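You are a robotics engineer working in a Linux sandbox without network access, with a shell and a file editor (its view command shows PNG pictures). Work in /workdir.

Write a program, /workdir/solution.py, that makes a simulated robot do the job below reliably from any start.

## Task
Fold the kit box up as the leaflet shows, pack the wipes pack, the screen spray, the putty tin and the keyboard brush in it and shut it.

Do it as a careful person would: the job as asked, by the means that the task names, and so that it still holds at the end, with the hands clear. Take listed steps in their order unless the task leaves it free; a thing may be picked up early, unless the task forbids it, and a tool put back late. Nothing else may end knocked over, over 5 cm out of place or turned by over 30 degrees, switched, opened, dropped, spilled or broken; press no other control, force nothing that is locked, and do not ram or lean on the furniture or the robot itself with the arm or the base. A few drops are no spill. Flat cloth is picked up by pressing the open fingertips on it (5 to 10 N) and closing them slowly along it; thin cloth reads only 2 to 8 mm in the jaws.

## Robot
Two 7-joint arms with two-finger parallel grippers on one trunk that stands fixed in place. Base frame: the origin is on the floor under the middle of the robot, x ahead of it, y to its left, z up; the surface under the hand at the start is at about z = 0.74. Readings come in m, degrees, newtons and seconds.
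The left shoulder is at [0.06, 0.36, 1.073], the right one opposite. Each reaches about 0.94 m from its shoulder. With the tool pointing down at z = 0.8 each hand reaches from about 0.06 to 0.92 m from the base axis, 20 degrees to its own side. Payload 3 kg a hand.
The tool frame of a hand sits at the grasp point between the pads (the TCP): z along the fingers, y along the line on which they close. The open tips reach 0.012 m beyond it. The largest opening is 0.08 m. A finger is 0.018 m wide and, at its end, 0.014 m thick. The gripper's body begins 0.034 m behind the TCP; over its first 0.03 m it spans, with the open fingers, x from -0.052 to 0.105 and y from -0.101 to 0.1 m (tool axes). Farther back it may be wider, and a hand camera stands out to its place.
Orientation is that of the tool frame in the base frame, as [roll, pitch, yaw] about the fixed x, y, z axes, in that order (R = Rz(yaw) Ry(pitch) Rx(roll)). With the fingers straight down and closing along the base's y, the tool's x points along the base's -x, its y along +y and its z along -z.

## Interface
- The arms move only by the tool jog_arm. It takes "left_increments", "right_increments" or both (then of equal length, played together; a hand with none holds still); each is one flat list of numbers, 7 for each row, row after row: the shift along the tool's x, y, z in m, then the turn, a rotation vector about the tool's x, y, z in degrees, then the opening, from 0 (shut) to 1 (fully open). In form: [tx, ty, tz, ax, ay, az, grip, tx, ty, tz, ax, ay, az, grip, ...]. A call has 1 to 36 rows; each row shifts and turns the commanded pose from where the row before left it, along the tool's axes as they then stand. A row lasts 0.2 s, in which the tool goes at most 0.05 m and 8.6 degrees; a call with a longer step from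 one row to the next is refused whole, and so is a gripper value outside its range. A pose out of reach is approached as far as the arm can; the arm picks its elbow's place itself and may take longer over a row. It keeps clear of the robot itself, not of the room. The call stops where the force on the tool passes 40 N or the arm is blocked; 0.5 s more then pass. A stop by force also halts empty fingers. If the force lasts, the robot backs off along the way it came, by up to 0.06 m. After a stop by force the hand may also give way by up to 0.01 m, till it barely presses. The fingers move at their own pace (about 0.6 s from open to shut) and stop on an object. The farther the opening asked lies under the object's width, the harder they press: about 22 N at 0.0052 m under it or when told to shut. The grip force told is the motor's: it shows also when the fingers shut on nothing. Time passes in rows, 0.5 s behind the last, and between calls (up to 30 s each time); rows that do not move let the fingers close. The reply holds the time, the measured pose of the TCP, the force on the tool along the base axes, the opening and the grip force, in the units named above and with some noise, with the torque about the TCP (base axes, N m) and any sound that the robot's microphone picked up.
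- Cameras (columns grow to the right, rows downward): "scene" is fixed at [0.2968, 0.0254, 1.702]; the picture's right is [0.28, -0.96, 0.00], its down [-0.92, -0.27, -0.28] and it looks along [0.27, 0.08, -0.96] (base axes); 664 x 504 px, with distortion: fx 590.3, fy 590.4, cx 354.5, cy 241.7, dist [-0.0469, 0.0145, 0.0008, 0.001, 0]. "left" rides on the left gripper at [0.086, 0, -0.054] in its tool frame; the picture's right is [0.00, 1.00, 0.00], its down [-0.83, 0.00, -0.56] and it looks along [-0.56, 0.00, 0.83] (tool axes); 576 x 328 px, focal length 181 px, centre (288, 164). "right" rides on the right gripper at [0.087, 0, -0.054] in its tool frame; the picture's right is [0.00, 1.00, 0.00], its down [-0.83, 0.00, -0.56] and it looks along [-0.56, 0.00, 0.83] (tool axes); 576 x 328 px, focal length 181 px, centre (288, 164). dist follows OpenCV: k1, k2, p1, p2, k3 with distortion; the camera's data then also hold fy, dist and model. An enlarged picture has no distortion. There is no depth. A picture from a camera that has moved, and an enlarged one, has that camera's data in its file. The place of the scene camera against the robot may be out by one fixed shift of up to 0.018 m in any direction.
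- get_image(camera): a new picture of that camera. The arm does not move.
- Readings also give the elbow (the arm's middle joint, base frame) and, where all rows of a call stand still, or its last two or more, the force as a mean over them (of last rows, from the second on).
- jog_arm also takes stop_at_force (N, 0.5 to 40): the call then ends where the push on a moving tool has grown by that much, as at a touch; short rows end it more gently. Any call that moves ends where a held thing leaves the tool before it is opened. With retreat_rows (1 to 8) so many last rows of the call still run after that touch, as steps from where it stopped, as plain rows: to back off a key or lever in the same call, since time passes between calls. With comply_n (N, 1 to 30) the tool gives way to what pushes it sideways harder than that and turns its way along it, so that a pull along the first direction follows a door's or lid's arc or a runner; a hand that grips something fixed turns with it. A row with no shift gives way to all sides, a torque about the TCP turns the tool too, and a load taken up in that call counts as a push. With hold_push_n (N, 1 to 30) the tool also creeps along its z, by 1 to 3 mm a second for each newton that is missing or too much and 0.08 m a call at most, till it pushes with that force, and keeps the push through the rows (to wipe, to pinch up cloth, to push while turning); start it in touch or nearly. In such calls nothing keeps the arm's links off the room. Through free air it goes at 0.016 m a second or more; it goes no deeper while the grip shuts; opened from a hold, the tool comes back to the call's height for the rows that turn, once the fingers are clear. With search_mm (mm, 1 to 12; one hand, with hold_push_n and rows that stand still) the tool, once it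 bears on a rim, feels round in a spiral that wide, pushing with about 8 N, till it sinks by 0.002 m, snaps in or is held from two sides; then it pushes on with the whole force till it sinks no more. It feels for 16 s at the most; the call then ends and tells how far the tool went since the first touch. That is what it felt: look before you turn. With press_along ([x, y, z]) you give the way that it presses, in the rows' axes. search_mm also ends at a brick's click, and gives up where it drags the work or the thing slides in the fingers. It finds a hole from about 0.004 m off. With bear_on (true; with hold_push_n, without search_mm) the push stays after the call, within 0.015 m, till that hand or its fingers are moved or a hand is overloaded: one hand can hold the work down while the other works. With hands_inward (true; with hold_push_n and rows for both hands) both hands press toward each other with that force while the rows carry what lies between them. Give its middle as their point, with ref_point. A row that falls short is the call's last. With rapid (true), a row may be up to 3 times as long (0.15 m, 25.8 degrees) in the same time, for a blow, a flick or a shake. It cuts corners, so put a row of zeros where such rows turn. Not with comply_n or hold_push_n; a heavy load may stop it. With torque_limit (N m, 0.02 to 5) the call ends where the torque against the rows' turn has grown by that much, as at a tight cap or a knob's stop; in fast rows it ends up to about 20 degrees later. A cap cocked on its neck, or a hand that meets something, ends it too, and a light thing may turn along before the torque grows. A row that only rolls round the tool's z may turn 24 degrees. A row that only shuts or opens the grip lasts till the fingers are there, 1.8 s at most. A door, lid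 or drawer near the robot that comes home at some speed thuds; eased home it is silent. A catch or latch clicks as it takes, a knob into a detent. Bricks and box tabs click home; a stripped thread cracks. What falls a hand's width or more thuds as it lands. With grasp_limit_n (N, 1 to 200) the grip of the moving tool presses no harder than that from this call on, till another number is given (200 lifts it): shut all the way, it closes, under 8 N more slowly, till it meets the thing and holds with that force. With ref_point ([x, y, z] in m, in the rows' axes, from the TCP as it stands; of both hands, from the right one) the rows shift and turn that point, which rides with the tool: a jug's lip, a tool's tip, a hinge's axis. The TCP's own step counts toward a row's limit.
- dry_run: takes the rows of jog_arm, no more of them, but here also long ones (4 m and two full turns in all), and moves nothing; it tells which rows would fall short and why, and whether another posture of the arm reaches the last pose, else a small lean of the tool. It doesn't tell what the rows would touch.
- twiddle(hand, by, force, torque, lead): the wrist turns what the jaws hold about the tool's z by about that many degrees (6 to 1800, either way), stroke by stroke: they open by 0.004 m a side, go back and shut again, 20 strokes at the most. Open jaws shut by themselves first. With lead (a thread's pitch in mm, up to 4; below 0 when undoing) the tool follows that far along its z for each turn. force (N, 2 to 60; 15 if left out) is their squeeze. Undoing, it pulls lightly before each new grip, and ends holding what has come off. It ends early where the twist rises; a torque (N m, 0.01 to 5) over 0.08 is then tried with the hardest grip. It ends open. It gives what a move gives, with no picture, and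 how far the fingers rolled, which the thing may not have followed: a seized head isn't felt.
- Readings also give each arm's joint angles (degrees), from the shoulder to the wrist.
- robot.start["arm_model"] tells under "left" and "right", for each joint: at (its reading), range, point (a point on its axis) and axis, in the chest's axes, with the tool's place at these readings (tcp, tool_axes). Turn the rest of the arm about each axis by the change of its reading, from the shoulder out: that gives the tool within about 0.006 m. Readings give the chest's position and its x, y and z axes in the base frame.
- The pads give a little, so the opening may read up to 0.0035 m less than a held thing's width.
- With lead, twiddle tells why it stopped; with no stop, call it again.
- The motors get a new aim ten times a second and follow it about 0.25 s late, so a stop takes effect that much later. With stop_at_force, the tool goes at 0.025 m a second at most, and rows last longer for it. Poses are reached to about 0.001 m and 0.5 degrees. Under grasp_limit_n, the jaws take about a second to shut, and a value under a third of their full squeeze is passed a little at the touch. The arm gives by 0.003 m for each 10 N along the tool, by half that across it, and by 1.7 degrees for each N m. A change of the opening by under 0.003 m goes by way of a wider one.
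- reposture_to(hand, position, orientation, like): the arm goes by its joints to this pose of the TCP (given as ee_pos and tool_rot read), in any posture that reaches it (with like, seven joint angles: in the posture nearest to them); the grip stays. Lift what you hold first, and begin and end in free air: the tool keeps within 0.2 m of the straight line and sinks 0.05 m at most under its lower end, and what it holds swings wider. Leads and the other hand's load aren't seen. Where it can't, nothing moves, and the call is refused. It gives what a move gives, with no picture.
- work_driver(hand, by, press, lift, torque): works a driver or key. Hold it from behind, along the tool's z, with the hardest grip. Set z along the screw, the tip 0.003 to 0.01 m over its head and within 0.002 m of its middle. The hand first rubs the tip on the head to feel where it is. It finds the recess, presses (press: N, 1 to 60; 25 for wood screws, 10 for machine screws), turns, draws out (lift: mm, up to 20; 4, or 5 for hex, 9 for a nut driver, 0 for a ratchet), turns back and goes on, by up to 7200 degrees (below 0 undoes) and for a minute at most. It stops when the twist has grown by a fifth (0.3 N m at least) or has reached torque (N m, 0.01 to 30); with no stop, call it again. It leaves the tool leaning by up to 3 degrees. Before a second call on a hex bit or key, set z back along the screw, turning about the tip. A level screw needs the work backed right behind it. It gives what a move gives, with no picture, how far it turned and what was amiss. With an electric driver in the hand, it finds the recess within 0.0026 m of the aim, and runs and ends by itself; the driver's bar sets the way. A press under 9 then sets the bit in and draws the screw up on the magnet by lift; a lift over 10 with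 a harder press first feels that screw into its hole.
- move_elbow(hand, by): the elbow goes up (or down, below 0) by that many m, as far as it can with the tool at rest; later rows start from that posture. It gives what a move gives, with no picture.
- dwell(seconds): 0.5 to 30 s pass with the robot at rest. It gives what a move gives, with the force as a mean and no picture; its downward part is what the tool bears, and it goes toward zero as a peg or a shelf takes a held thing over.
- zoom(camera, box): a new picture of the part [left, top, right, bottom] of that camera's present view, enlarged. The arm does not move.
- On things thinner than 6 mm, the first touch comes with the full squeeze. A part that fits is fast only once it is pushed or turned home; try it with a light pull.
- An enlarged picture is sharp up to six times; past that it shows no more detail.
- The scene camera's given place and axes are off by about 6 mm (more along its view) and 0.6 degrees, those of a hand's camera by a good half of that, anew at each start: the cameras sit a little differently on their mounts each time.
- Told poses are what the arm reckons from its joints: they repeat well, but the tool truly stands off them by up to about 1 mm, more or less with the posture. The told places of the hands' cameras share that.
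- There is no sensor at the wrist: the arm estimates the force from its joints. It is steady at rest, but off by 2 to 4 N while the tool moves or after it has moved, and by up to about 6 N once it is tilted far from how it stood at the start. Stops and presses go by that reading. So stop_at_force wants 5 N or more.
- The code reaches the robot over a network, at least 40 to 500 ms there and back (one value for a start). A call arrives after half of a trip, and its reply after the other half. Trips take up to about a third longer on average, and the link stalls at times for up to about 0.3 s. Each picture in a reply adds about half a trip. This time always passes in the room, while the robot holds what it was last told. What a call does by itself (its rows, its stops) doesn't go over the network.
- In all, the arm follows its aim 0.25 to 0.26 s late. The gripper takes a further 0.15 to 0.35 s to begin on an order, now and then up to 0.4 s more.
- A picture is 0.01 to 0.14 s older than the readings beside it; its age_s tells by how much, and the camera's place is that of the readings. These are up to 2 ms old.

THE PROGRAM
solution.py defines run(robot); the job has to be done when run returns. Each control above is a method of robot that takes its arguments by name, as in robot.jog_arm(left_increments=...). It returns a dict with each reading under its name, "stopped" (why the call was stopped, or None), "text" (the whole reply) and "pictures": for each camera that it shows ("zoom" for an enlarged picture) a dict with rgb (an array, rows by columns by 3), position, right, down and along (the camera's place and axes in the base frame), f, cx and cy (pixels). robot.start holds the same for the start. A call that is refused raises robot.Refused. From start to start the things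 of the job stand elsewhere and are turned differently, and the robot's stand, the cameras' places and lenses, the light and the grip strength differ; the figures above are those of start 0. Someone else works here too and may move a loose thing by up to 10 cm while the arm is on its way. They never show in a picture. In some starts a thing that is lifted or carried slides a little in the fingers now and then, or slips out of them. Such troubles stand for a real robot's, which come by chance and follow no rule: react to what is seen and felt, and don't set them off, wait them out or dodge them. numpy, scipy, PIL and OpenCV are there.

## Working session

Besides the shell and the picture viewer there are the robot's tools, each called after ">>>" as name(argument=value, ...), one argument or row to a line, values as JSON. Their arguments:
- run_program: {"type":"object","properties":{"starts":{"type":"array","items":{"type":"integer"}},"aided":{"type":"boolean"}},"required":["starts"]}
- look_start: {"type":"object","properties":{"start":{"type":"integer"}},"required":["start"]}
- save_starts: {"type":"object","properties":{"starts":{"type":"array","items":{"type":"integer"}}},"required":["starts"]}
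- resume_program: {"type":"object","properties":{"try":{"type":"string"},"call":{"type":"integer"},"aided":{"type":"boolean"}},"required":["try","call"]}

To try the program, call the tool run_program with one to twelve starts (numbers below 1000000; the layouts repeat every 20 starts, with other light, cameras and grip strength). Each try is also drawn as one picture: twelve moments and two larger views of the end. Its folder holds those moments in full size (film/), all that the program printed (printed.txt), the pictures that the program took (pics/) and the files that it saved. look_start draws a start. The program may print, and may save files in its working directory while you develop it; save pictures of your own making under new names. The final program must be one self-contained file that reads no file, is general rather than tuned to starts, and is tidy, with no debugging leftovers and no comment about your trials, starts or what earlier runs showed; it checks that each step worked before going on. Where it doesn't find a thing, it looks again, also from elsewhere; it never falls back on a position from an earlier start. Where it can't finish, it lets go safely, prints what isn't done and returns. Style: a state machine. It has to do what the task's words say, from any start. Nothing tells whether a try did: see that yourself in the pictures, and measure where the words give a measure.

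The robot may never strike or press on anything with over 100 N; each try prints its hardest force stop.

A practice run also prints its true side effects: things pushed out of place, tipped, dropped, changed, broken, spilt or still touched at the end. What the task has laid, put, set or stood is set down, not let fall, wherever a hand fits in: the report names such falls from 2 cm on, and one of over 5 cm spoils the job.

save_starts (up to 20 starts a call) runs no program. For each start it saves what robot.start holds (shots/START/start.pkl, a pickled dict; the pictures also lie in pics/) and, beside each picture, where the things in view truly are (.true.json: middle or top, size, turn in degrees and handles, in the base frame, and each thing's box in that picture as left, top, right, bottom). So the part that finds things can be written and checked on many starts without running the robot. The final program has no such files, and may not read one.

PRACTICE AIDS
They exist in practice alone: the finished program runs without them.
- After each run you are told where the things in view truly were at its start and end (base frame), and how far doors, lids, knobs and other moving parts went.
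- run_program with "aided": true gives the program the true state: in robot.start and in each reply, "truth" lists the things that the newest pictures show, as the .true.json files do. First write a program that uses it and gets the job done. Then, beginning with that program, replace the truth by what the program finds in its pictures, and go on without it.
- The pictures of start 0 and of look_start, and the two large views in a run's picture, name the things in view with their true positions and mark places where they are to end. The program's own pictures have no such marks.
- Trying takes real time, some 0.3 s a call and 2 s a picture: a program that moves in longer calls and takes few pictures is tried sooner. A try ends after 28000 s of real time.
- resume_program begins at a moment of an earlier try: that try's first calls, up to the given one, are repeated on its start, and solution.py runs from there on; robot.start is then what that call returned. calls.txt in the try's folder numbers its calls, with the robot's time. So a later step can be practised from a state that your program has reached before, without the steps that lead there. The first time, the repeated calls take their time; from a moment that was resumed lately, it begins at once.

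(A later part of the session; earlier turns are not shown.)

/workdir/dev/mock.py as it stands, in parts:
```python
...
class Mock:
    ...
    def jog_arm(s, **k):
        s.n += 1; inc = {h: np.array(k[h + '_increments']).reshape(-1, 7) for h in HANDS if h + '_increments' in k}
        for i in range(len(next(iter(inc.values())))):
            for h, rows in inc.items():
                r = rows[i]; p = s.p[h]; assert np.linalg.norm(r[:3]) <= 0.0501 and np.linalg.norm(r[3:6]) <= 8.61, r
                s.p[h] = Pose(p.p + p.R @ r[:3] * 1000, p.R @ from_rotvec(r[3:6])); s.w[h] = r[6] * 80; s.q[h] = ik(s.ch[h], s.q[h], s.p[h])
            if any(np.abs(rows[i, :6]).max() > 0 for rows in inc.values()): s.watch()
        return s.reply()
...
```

View /workdir/tmp/a.png

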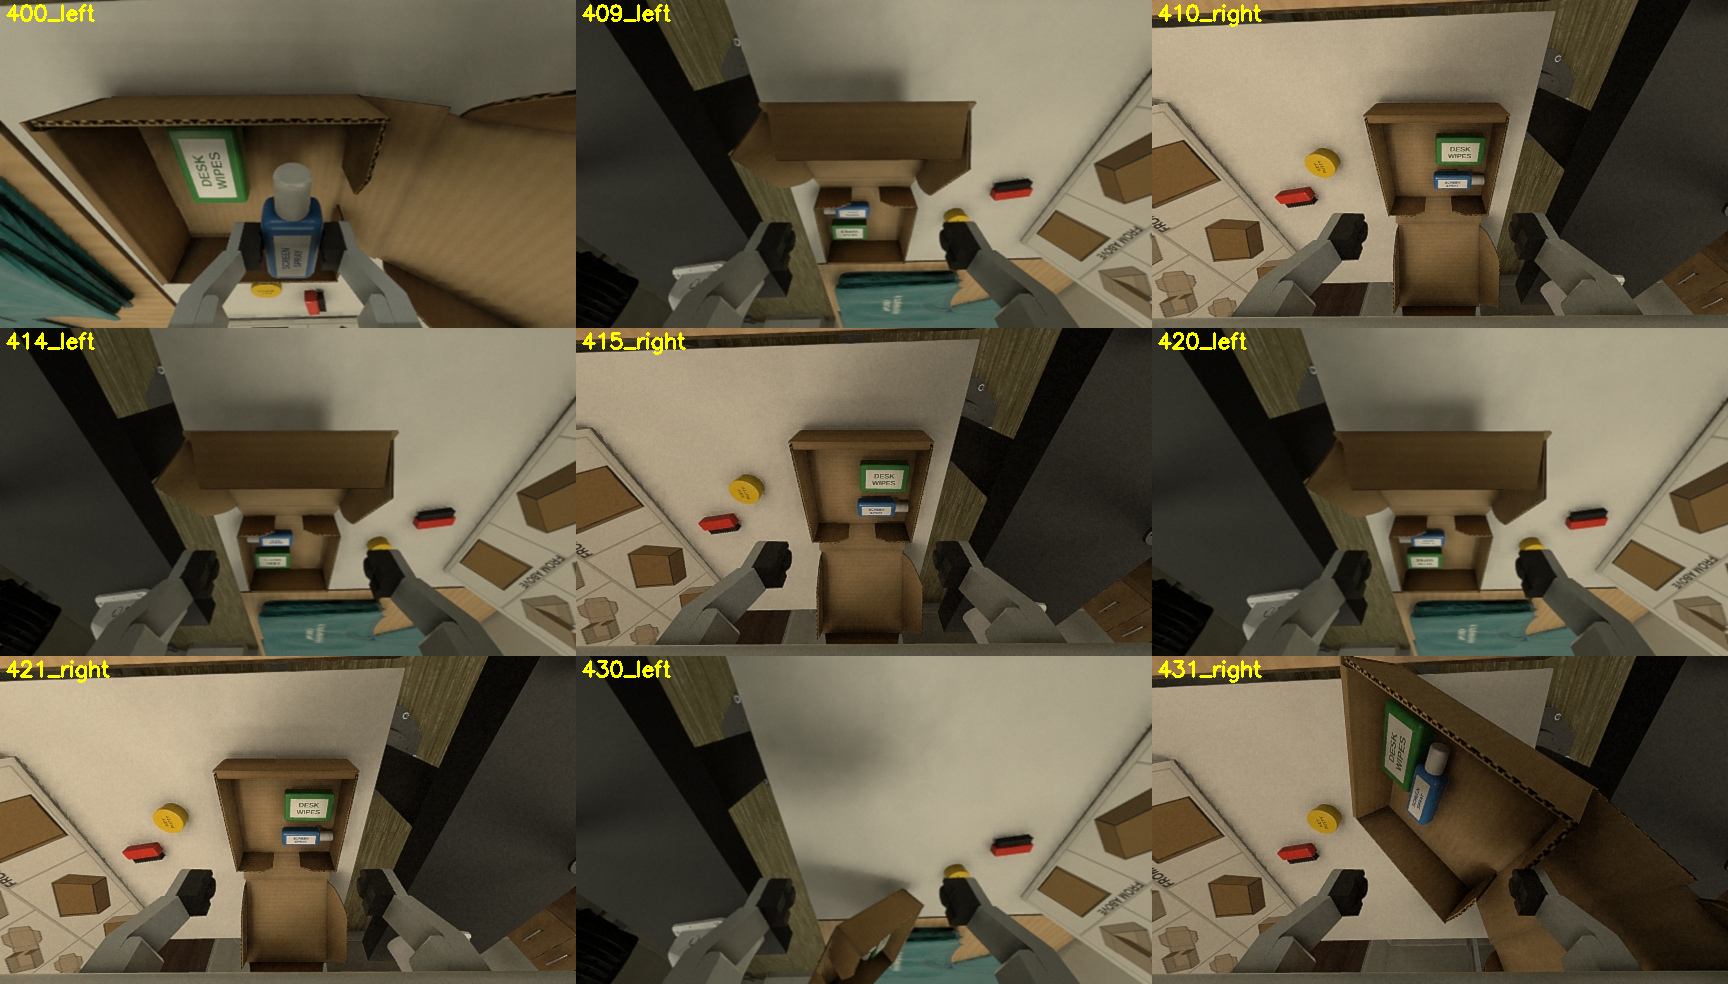

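```bash
cd /workdir && cat > solution.py <<'E'
import numpy as np
def show(r):
    print(r['right_ee_pos'], r['right_tool_rot'], r['right_width'], r['right_ft_force'])
    for t in r.get('truth') or []:
        if t['name'] in ('kit box', 'wipes pack', 'screen spray') or 'back ear' in t['name']:
            print('   ', t['name'], np.round(t['centre'], 4).tolist(), t.get('yaw'), t.get('tilt'), t.get('now'))
def run(robot):
    show(robot.start)
    show({**robot.start, **robot.get_image(camera='right')})
    g = robot.start['right_width'] / 0.08
    for k in range(3):
        r = robot.jog_arm(right_increments=[0, 0, -0.015, 0, 0, 0, g] * 2)
        show(r)
        robot.get_image(camera='right')
E
echo "380 is: $(sed -n 380p runs/106_start105/calls.txt)"; tail -40 runs/106_start101/calls.txt | head -1; cat runs/106_start101/printed.txt | cut -c1-100; awk '{printf "%s ", $0}' runs/106_start101/calls.txt | grep -o "2[5-9][0-9] [0-9.]* s [a-z_]*\|3[0-3][0-9] [0-9.]* s [a-z_]*" | sed 's/ s jog_arm//; s/ s get_image/i/' | tr '\n' ';'
```

```text
380 is: 380 623.7 s jog_arm
394 629.7 s jog_arm
pick thing: a move ended early: stopped in row 10 (right hand): the force on the tool passed its lim
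250 417.1;251 417.2i;252 417.4i;253 418.0i;254 418.2i;255 418.4i;256 422.6;257 425.8;258 428.2;259 429.4;260 430.6;261 431.8;262 433.0;263 434.9;264 436.3;265 437.5;266 437.6i;267 437.8i;268 438.0i;269 442.5;270 443.9;271 444.1i;272 445.1;273 445.3i;274 446.7;275 448.3;276 449.8;277 451.5;278 452.7;279 456.9;280 457.0i;281 457.9;282 461.3;283 462.1;284 463.2;285 464.6;286 466.2;287 470.3;288 470.5i;289 470.6i;290 471.4i;291 471.6i;292 471.8i;293 476.6;294 479.6;295 481.0;296 481.1i;297 482.6;298 484.2;299 485.8;300 487.2;301 488.4;302 494.1;303 494.3i;304 495.2;305 498.6;306 499.4;307 500.4;308 501.6;309 503.2;310 507.4;311 507.5i;312 507.7i;313 508.4i;314 508.6i;315 508.8i;316 513.5;317 516.3;318 517.7;319 517.8i;320 520.0;321 521.6;322 523.0;323 524.9;324 526.1;325 529.1;326 529.2i;327 530.1;328 533.7;329 534.7;330 536.0;331 537.4;332 539.0;333 543.3;334 543.4i;335 543.6i;336 544.3i;337 544.5i;338 544.7i;339 548.5;
```

>>> resume_program(
  try="106_start105",
  call=380,
  aided=true,
)

```text
start 105: the program ran to its end; ended at 628 s after 7 calls; force stops 2, the hardest at 46 N; side effects: kit box left back ear is still touched; picture: runs/107_start105/film.png
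truly, at the start (base frame, m): kit box middle [0.416, -0.025, 0.741], turned -18.0 degrees; wipes pack middle [0.655, 0.117, 0.75], turned 100.0 degrees; kit box inside top [0.417, -0.023, 0.743], turned -18.0 degrees; screen spray middle [0.666, 0.242, 0.75], turned -11.0 degrees; putty tin middle [0.603, -0.117, 0.75], turned -88.0 degrees; keyboard brush middle [0.681, -0.043, 0.749], turned 9.0 degrees; kit box right front ear middle [0.482, -0.161, 0.741], turned to -0.0 degrees (shut 90.0, open 0.0); folded teal t-shirt middle [0.514, -0.479, 0.769], turned -89.0 degrees; folded teal t-shirt middle [0.519, -0.472, 0.75], turned -91.0 degrees; kit box right side middle [0.515, -0.056, 0.741], turned to -0.0 degrees (shut 90.0, open 0.0); kit box right lid wing middle [0.57, 0.152, 0.741], turned to 0.0 degrees (shut 90.0, open 0.0); kit box inner wall middle [0.367, -0.182, 0.741], turned to 0.0 degrees (shut 90.0, open 0.0); kit box lid flap middle [0.51, 0.272, 0.741], turned to 0.0 degrees (shut 90.0, open 0.0); kit box wall top middle [0.375, -0.155, 0.741], turned to -0.0 degrees (shut 90.0, open 0.0); kit box lid middle [0.48, 0.177, 0.741], turned to 0.0 degrees (shut 90.0, open 0.0); kit box front wall middle [0.384, -0.129, 0.741], turned to -0.0 degrees (shut 90.0, open 0.0)
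truly, at the end (base frame, m): kit box middle [0.412, -0.104, 0.805], turned -9.0 degrees; wipes pack middle [0.376, -0.126, 0.81], turned 170.0 degrees; kit box inside top [0.412, -0.103, 0.807], turned -9.0 degrees; screen spray middle [0.384, -0.07, 0.829], turned 79.0 degrees; putty tin middle [0.603, -0.117, 0.75], turned -88.0 degrees; keyboard brush middle [0.681, -0.043, 0.749], turned 9.0 degrees; kit box left back ear middle [0.376, -0.027, 0.856], turned to 86.8 degrees (shut 90.0, open 0.0); kit box left side middle [0.335, -0.099, 0.833], turned to 91.1 degrees (shut 90.0, open 0.0); kit box back wall middle [0.43, -0.01, 0.85], turned to 31.3 degrees (shut 90.0, open 0.0); kit box right back ear middle [0.477, -0.044, 0.852], turned to 87.1 degrees (shut 90.0, open 0.0); kit box right side middle [0.49, -0.125, 0.824], turned to 89.5 degrees (shut 90.0, open 0.0); kit box wall top middle [0.398, -0.196, 0.826], turned to 87.1 degrees (shut 90.0, open 0.0); kit box inner wall middle [0.399, -0.184, 0.805], turned to 92.0 degrees (shut 90.0, open 0.0); kit box front wall middle [0.398, -0.191, 0.802], turned to 89.4 degrees (shut 90.0, open 0.0); kit box right front ear middle [0.447, -0.196, 0.801], turned to 89.6 degrees (shut 90.0, open 0.0); kit box lid middle [0.445, 0.057, 0.928], turned to -1.0 degrees (shut 90.0, open 0.0)
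truly, parts that move: kit box right front ear turns from 90 (shut) to 0 (open) degrees: -0 at the start, -36.5 to 136.5 on the way, 89.6 at the end; kit box right side turns from 90 (shut) to 0 (open) degrees: -0 at the start, -0 to 150.3 on the way, 89.5 at the end; kit box right lid wing turns from 90 (shut) to 0 (open) degrees: 0 at the start, 0 to 172 on the way, 92 at the end; kit box inner wall turns from 90 (shut) to 0 (open) degrees: 0 at the start, 0 to 111.4 on the way, 92 at the end; kit box lid flap turns from 90 (shut) to 0 (open) degrees: 0 at the start, 0 to 172 on the way, 97.8 at the end; kit box wall top turns from 90 (shut) to 0 (open) degrees: -0 at the start, -0 to 97 on the way, 87.1 at the end; kit box lid turns from 90 (shut) to 0 (open) degrees: 0 at the start, -2.9 to 9.6 on the way, -1 at the end; kit box front wall turns from 90 (shut) to 0 (open) degrees: -0 at the start, -0 to 90.6 on the way, 89.4 at the end
[0.3925, -0.074, 0.792] [175.9, -0.1, 178.5] 0.0799 [2.2, 0.1, 0.1]
    kit box [0.423, -0.112, 0.742] -2.0 0 None
    wipes pack [0.391, -0.132, 0.753] 177.0 0 None
    screen spray [0.391, -0.074, 0.753] 88.0 0 None
    kit box left back ear [0.376, -0.028, 0.765] None None 87.7
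    kit box right back ear [0.479, -0.032, 0.766] None None 87.1
[0.3925, -0.074, 0.792] [175.9, -0.1, 178.5] 0.0799 [2.2, 0.1, 0.1]
    kit box [0.424, -0.113, 0.741] -2.0 0 None
    wipes pack [0.391, -0.133, 0.753] 177.0 0 None
    screen spray [0.391, -0.075, 0.753] 88.0 0 None
    kit box left back ear [0.376, -0.03, 0.765] None None 88.3
    kit box right back ear [0.479, -0.033, 0.766] None None 87.1
[0.392, -0.0762, 0.8223] [176.6, 0.0, 178.3] 0.0799 [2.6, 0.9, -1.2]
    kit box [0.417, -0.109, 0.758] -7.0 9 None
    wipes pack [0.383, -0.128, 0.767] 173.0 9 None
    screen spray [0.388, -0.071, 0.776] 83.0 9 None
    kit box left back ear [0.376, -0.027, 0.795] None None 87.6
    kit box right back ear [0.478, -0.039, 0.795] None None 87.1
[0.3921, -0.0787, 0.852] [176.6, 0.0, 178.3] 0.0799 [0.3, -0.2, -1.8]
    kit box [0.414, -0.108, 0.782] -9.0 14 None
    wipes pack [0.379, -0.126, 0.789] 170.0 14 None
    screen spray [0.386, -0.07, 0.803] 80.0 14 None
    kit box left back ear [0.376, -0.027, 0.826] None None 87.4
    kit box right back ear [0.478, -0.043, 0.823] None None 87.1
[0.3915, -0.0802, 0.8824] [176.6, 0.0, 178.3] 0.0799 [0.4, 0.4, -2.0]
    kit box [0.412, -0.106, 0.807] -9.0 17 None
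    wipes pack [0.376, -0.127, 0.813] 170.0 17 None
    screen spray [0.385, -0.071, 0.83] 80.0 17 None
    kit box left back ear [0.376, -0.027, 0.856] None None 86.9
    kit box right back ear [0.477, -0.045, 0.852] None None 87.1
```

```bash
cd /workdir && sed -n 333,385p runs/106_start101/calls.txt | sed 's/ s jog_arm//; s/ s get_image/i/' | tr '\n' ';'; ls runs/106_start101/pics | grep png | tail -32 | tr '\n' ' '
```

```text
333 543.3;334 543.4i;335 543.6i;336 544.3i;337 544.5i;338 544.7i;339 548.5;340 551.9;341 553.5;342 554.7;343 555.9;344 557.0;345 558.0;346 559.0;347 560.0;348 562.5;349 563.3;350 566.3;351 569.6;352 569.8i;353 570.0i;354 571.6;355 571.7i;356 571.9i;357 572.6i;358 572.8i;359 573.0i;360 577.6;361 580.9;362 582.5;363 583.7;364 584.9;365 586.1;366 587.1;367 589.0;368 590.4;369 591.6;370 591.7i;371 591.9i;372 592.1i;373 594.9;374 596.3;375 596.4i;376 597.8;377 599.5;378 600.9;379 602.3;380 603.5;381 606.4;382 606.5i;383 607.4;384 611.0;385 612.3;353_scene.png 354_left.png 355_right.png 359_right.png 366_right.png 375_left.png 376_right.png 377_scene.png 378_left.png 379_right.png 393_left.png 394_right.png 396_left.png 397_right.png 398_scene.png 399_left.png 400_right.png 411_scene.png 412_left.png 413_right.png 416_right.png 423_right.png 431_left.png 432_right.png 437_left.png 438_right.png 445_left.png 446_right.png 449_left.png 450_right.png 475_left.png 476_right.png 
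```

View /workdir/runs/106_start101/film.png

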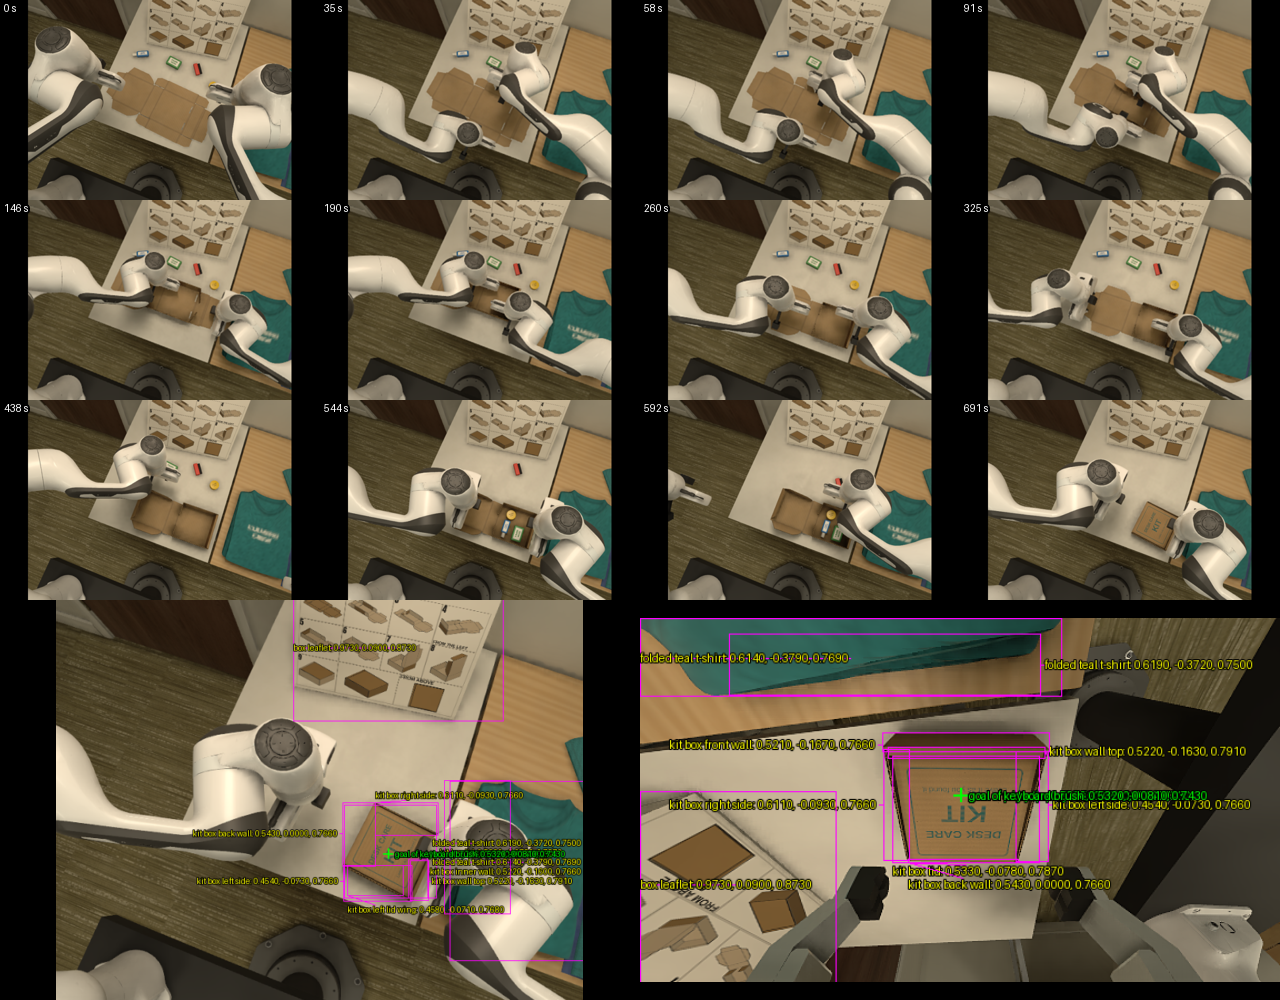

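```bash
cd /workdir && cat src/*.py > solution.py && cmp solution.py tmp/final_106.py && wc -l src/*.py && ls runs | tail -30
```

```text
  168 src/a_base.py
  243 src/b_vision.py
  206 src/c_arms.py
  268 src/d_things.py
 1078 src/e_job.py
 1963 total
101_start44
101_start45
101_start47
101_start55
102_start44
103_start44
104_start44
105_start28
105_start29
105_start31
105_start33
105_start36
105_start39
105_start42
105_start43
105_start46
105_start50
105_start54
105_start58
106_start100
106_start101
106_start102
106_start103
106_start104
106_start105
106_start106
106_start107
106_start108
106_start109
107_start105
```

```bash
cd /workdir && cat src/d_things.py
```

```text
# --------------------------------------------------------------------- the table and the things

Table = namedtuple('Table', 'near right left')
Kind = namedtuple('Kind', 'hue hue_range saturation size body trim slot')
Spot = namedtuple('Spot', 'p R on_edge', defaults=(False,))
Sighting = namedtuple('Sighting', 'spot miss scale facing', defaults=(0 * X,))
Grasp = namedtuple('Grasp', 'hand pose shift tight')
Needs = namedtuple('Needs', 'yaw supported zones front_reach lid_reach')
GRIP_HEIGHT = 7.0
CARD_HUE = 33
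COMPASS = np.array([cs(a) for a in range(0, 360, 10)])
UP_AND_DOWN = COMPASS[abs(COMPASS[:, 0]) < 0.2]


def rounded(length, width, height, radius, bevel=0.0, x=0.0, y=0.0):
    """The corners of a block with rounded upright edges and bevelled level ones, standing on (x, y)."""
    return np.array([(x + (radius - inset) * c + np.sign(c) * (length / 2 - radius),
                      y + (radius - inset) * s + np.sign(s) * (width / 2 - radius), z)
                     for z, inset in ((0, bevel), (bevel, 0), (height - bevel, 0), (height, bevel))
                     for c, s in map(cs, np.arange(11.25, 360, 22.5))])


# In packing order. Each has its length along x; body is its coloured part and trim the rest.
THINGS = {
    'wipes pack': Kind(115, 28, 0.3, (70, 46, 20), rounded(70, 46, 20, 4, 3), None, (-32, -22)),
    'screen spray': Kind(212, 10, 0.4, (83, 30, 20), rounded(62, 30, 20, 7, 4, x=-10.5),
                         np.array([(x, 8 * c, 10 + 8 * s) for x in (21, 41.5) for c, s in COMPASS[::3]]), (-24.5, 37)),
    'putty tin': Kind(47, 7, 0.62, (44, 44, 21), rounded(44, 44, 21, 22, 1), None, (41, 30)),
    'keyboard brush': Kind(5, 11, 0.45, (60, 32, 18), rounded(60, 18, 18, 3, 2, y=-7),
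                           rounded(54, 12, 14, 1, y=10), (33.5, -29)),
}


def shape(name, on_edge):
    """A thing's kind as it lies flat, or as it stands on one of its long edges."""
    kind = THINGS[name]
    if not on_edge:
        return kind
    length, width, height = kind.size
    return kind._replace(size=(length, height, width), trim=None,
                         body=(kind.body - height / 2 * Z) @ rot(X, 90).T + width / 2 * Z)


def find_table(views, box, cell=4.0):
    """The rectangle round the box that holds the most white and the least else."""
    xs, ys = np.arange(120, box.x + 130, cell), np.arange(box.y - 600, box.y + 600, cell)
    white = 0
    for view in views:
        high, low = view.rgb.max(2), view.rgb.min(2)
        plain = (low > 0.8 * high) & (low > 0.35 * np.percentile(low, 95))
        seen = view.free * (1 - cv2.dilate(view.silhouette(box.solids()), square(5)))
        white = white + view.from_above(np.float32(np.where(plain, 1, -1) * seen), xs, ys)
    sums = (np.clip(white, -1, 1) - 0.05)[::-1].cumsum(0)[::-1].cumsum(1)
    half = len(ys) // 2
    i = (sums[:, half:].max(1) - sums[:, :half].min(1)).argmax()
    right, left = sums[i, :half].argmin(), half + sums[i, half:].argmax()
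    return Table(xs[i] - cell / 2, ys[right] + cell / 2, ys[left] + cell / 2)


def patch(view, kind, height, wanted):
    """The hull of the largest patch of a thing's colour at a wanted place, and that place.

    Specks whose hue is close to the card's do not count.
    """
    hue, saturation, value = np.moveaxis(cv2.cvtColor(view.rgb, cv2.COLOR_RGB2HSV), 2, 0)
    tinged = (abs(wrap(hue - kind.hue)) < kind.hue_range) & (saturation > 0.6 * kind.saturation) & (value > 20)
    tinged &= (cv2.morphologyEx(np.uint8(tinged), cv2.MORPH_OPEN, square(3)) > 0) | (abs(hue - CARD_HUE) > 25)
    count, labels, _, centres = cv2.connectedComponentsWithStats(cv2.dilate(np.uint8(tinged), square(5)))
    sizes = np.bincount(labels[tinged & (saturation > kind.saturation)], minlength=count)
    for label in np.argsort(-sizes)[:6]:
        point, scale = view.ground(centres[label], height)
        if sizes[label] > max(15, 80 * scale ** 2) and wanted(point):
            return cv2.convexHull(np.int32(np.argwhere(tinged & (labels == label))[:, ::-1]))[:, 0], point
    return None, None


def fit_thing(view, kind, hull, guess, sigma, compass=COMPASS):
    """Shifts and turns a thing, each way about as far as sigma allows, till its outline is the hull."""
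    reach, place = (hull @ compass.T).max(0) + 0.5, view.place()
    scale = view.focal[0] / max((guess.p - place[0]) @ place[1][:, 2], 30)

    def spot(change):
        return guess._replace(p=guess.p + guess.R @ (sigma * change)[:3], R=guess.R @ from_rotvec((sigma * change)[3:]))

    def misses(change):
        p, R, _ = spot(change)
        return ((view.project(p + kind.body @ R.T, place) @ compass.T).max(0) - reach) / scale

    change = least_squares(lambda c: np.r_[misses(c), c], np.zeros(6), loss='soft_l1', max_nfev=30).x
    return Sighting(spot(change), float(np.sqrt(np.mean(misses(change) ** 2))), scale)


def turned_round(kind, spot):
    """The other way round that a thing can lie with its body in the same place."""
    return spot._replace(p=spot.p + spot.R @ (kind.body.mean(0) * (2, 2, 0)), R=spot.R @ rot(Z, 180))


def trim_contrast(view, kind, spot, scale):
    """How clearly four fifths of the outline of a thing's trim show, or NaN if it is out of sight."""
    outline = cv2.convexHull(np.float32(view.project(spot.p + kind.trim @ spot.R.T)))[:, 0]
    points, directions = rim_samples(outline, 0.5)
    normals = directions[:, 1::-1] * (1, -1) * (1.5 + 2 * scale)
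    lines = points[:, None, :2] + normals[:, None] * np.linspace(-1, 1, 9)[:, None]
    body = cv2.dilate(view.silhouette([spot.p + kind.body @ spot.R.T]), square(3))
    shown = sample(view.free * (1 - body), lines).min(1) > 0.99
    if shown.mean() < 0.15:
        return math.nan
    light = sample(np.log(view.rgb.sum(2) + 30), lines[shown])
    return np.percentile(abs(light[:, 2:] - light[:, :-2]).max(1), 20)


def sight(view, name, wanted, floor=0.0):
    """Where a thing rests, floor mm over the table, if the view shows it at a wanted place."""
    kind = THINGS[name]
    hull, point = patch(view, kind, floor + kind.size[2] / 2, wanted)
    if hull is None:
        return None

    def fit(on_edge):
        form = shape(name, on_edge)
        guesses = [Spot(vec(*(point - R @ form.body.mean(0))[:2], TABLE + floor), R, on_edge)
                   for R in (rot(Z, a) for a in (0, 60, 120))]
        return min((fit_thing(view, form, hull, guess, vec(30, 30, 0, 0, 0, 60)) for guess in guesses),
                   key=lambda s: s.miss)

    best = fit(False)
    if best.miss > 2 and (standing := fit(True)).miss < min(0.45 * best.miss, 2):
        return standing
    if kind.trim is None or best.miss > 3:
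        return best
    this, other = (trim_contrast(view, kind, spot, best.scale) + 0.01
                   for spot in (best.spot, turned_round(kind, best.spot)))
    return best._replace(facing=np.nan_to_num(math.log(this / other)) * best.spot.R[:, 0])


def blend(name, sightings, facing):
    """The best sighting's spot, turned to face this way, at the mean place of those that agree with it."""
    sightings = [s for s in sightings if s.spot.on_edge] or sightings
    spots = [s.spot if s.spot.R[:, 0] @ facing >= 0 else turned_round(shape(name, s.spot.on_edge), s.spot)
             for s in sightings]
    weights, places = np.array([s.scale / (s.miss + 1) for s in sightings]), np.array([spot.p for spot in spots])
    weights *= np.linalg.norm(places - places[weights.argmax()], axis=1) < 13
    return spots[weights.argmax()]._replace(p=np.average(places, 0, weights))


def bulk(name, spot):
    """The corners of a whole thing where it lies."""
    length, width, height = shape(name, spot.on_edge).size
    return spot.p + rounded(length, width, height, width / 2 if length == width else 3) @ spot.R.T


class Relief:
    """How high the solids on the table reach, seen from above, and what comes close to them."""

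    CELL, MARGINS = 2.0, (0, 2, 4, 6, 9)

    def __init__(self, solids):
        heights = np.zeros((600, 800), np.float32)
        for corners in solids:
            for share in np.linspace(0, 1, 6):
                top = np.interp(share, (0, 1), (corners[:, 2].min(), corners[:, 2].max()))
                self.draw(heights, corners, top, top - np.ptp(corners[:, 2]) / 5)
        discs = (cv2.getStructuringElement(cv2.MORPH_ELLIPSE, (2 * r + 1,) * 2) for r in self.MARGINS)
        self.widened = [cv2.dilate(heights, disc) for disc in discs]

    def cells(self, points):
        return np.int32(np.round(points[..., 1::-1] / self.CELL)) + (400, 0)

    def draw(self, heights, corners, top, level):
        """Raises to top the cells under that part of a solid which lies over a level."""
        high, low = corners[corners[:, 2] >= level], corners[corners[:, 2] < level]
        shares = (high[:, None, 2] - level) / (high[:, None, 2] - low[:, 2])
        cuts = (high[:, None] + shares[..., None] * (low - high[:, None])).reshape(-1, 3)
        mask = np.zeros(heights.shape, np.uint8)
        cv2.fillConvexPoly(mask, cv2.convexHull(self.cells(np.r_[high, cuts])), 1)
        np.maximum(heights, mask * np.float32(top - TABLE), out=heights)

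    def crowding(self, points):
        """0 for points that are well clear; the closer they come, the more."""
        column, row = np.clip(self.cells(points), 0, (799, 599)).T
        return sum(weight * np.clip((heights[row, column] + TABLE - points[:, 2]).max() / 4, 0, 1)
                   for weight, heights in zip((60, 20, 8, 3, 1), self.widened))


def underside(opening):
    """Points on and between the fingers, and on the lower faces of the hand, in tool axes."""
    fingers = [(x, s * (opening / 2 + out), z) for x in (-9, 0, 9) for s in (1, -1)
               for out, z in ((0, 12), (7, 12), (FINGER_THICKNESS, 12), (FINGER_THICKNESS + 4, 0))]
    fingers += [(0, y, 12) for y in np.arange(-opening / 2, opening / 2, 2)]
    body = [(x, y, -34) for x in (-28, 28) for y in range(-100, 101, 20)]
    camera = [(x, y, -38) for x in (50, 75, 105) for y in (-20, 0, 20)] + [(-57, y, -43) for y in (-15, 15)]
    return np.array(fingers, float), np.array(body + camera, float)


def choose_grasp(name, spot, hands, relief):
    """The grasp of a thing that keeps best clear of its neighbours and of the leaflet behind them.

    The open jaws may stand off the thing's middle; they then come to it while they close.
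    """
    length, width, _ = shape(name, spot.on_edge).size
    heading = math.degrees(math.atan2(spot.R[1, 0], spot.R[0, 0]))
    options = []
    for rank, hand in enumerate(hands):
        side = 1 if hand == 'left' else -1
        for turn in range(-120, 50, 15) if length == width else [wrap(side * heading + 42, 180) - 42]:
            R = upright(180 + side * turn)
            for opening in (width + 7, width + 14, min(width + 28, 78), 78):
                fingers, body = underside(opening)
                room = (opening - width) / 2 - 3.5
                for shift in (0, -room, room):
                    p = spot.p + (GRIP_HEIGHT + 12) * Z + shift * R[:, 1]
                    beyond = (p + body @ R.T)[:, 0].max() - spot.p[0]
                    low, high = (relief.crowding(p + points @ R.T) for points in (fingers, body))
                    cost = (2 * low + high + max(0, beyond - 80) / 2 + 6 / (room - abs(shift) + 1)
                            + abs(shift) / 20 + 8 * rank + abs(turn + 15) / 50)
                    options.append((cost, Grasp(hand, Pose(p, R, opening), -shift * R[:, 1], low > 35 or high > 15)))
    return min(options, key=lambda option: option[0])[1]


def choose_place(box, needs, table, solids, farthest, shoulders):
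    """The place on the table that best meets a step's needs, or None if the box may as well stay.

    The supported points of the box must lie on the table and its zones (far, front and back limit)
    clear of the solids and the bench. Each reach is a point with its least and most distance from a
    shoulder. Without a wanted yaw, the box is not turned and not brought nearer.
    """
    wanted = box.yaw if needs.yaw is None else needs.yaw * box.hand

    def over(amount):
        return np.maximum(amount, 0)

    def cost(x, y, yaw):
        c, s = np.cos(np.radians(yaw)), np.sin(np.radians(yaw))

        def room(u, v):
            return x + c * u - s * v * box.hand, y + s * u + c * v * box.hand

        total = 0.02 * np.hypot(x - box.x, y - box.y) + 0.2 * (yaw - wanted) ** 2 + 3 * over(x - farthest)
        for px, py in (room(*point) for point in needs.supported):
            total += 3 * over(np.maximum.reduce([table.near - px, table.right - py, py - table.left]) + 6)
        for _, py in (room(0, end) for zone in needs.zones for end in zone[1:]):
            total += 3 * over(table.right - 25 - py)
        for shoulder, reaches in zip(shoulders, (needs.front_reach, needs.lid_reach)):
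            for point, least, most in reaches:
                px, py = room(*point)
                distance = np.hypot(px - shoulder[0], py - shoulder[1])
                total += 0.04 * (over(least - distance) ** 2 + over(distance - most) ** 2)
        for corners in solids:
            gap = np.inf
            for px, py in corners[16:32:2, :2]:
                u, v = c * (px - x) + s * (py - y), (c * (py - y) - s * (px - x)) * box.hand
                for far, front, back in needs.zones:
                    gap = np.minimum(gap, np.maximum.reduce([u - far, front - v, v - back]))
            total += 3 * over(8 - gap) + 0.1 * over(50 - gap)
        return total

    if needs.yaw is None:
        x, y, _ = box.world([(u, v, 0) for u in (0, 20, 30, 40, 50, 60) for v in range(-200, 201, 5)]).T
        grid = x, y, np.full(len(x), wanted)
    else:
        grid = np.meshgrid(np.arange(table.near + 60, 620, 6), np.arange(table.right, table.left, 8),
                           wanted + np.arange(-14.0, 15, 2))
    costs = cost(*grid)
    if cost(box.x, box.y, box.yaw) < costs.min() + 10:
        return None
    return box.changed({name: values.flat[costs.argmin()] for name, values in zip(('x', 'y', 'yaw'), grid)})
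```

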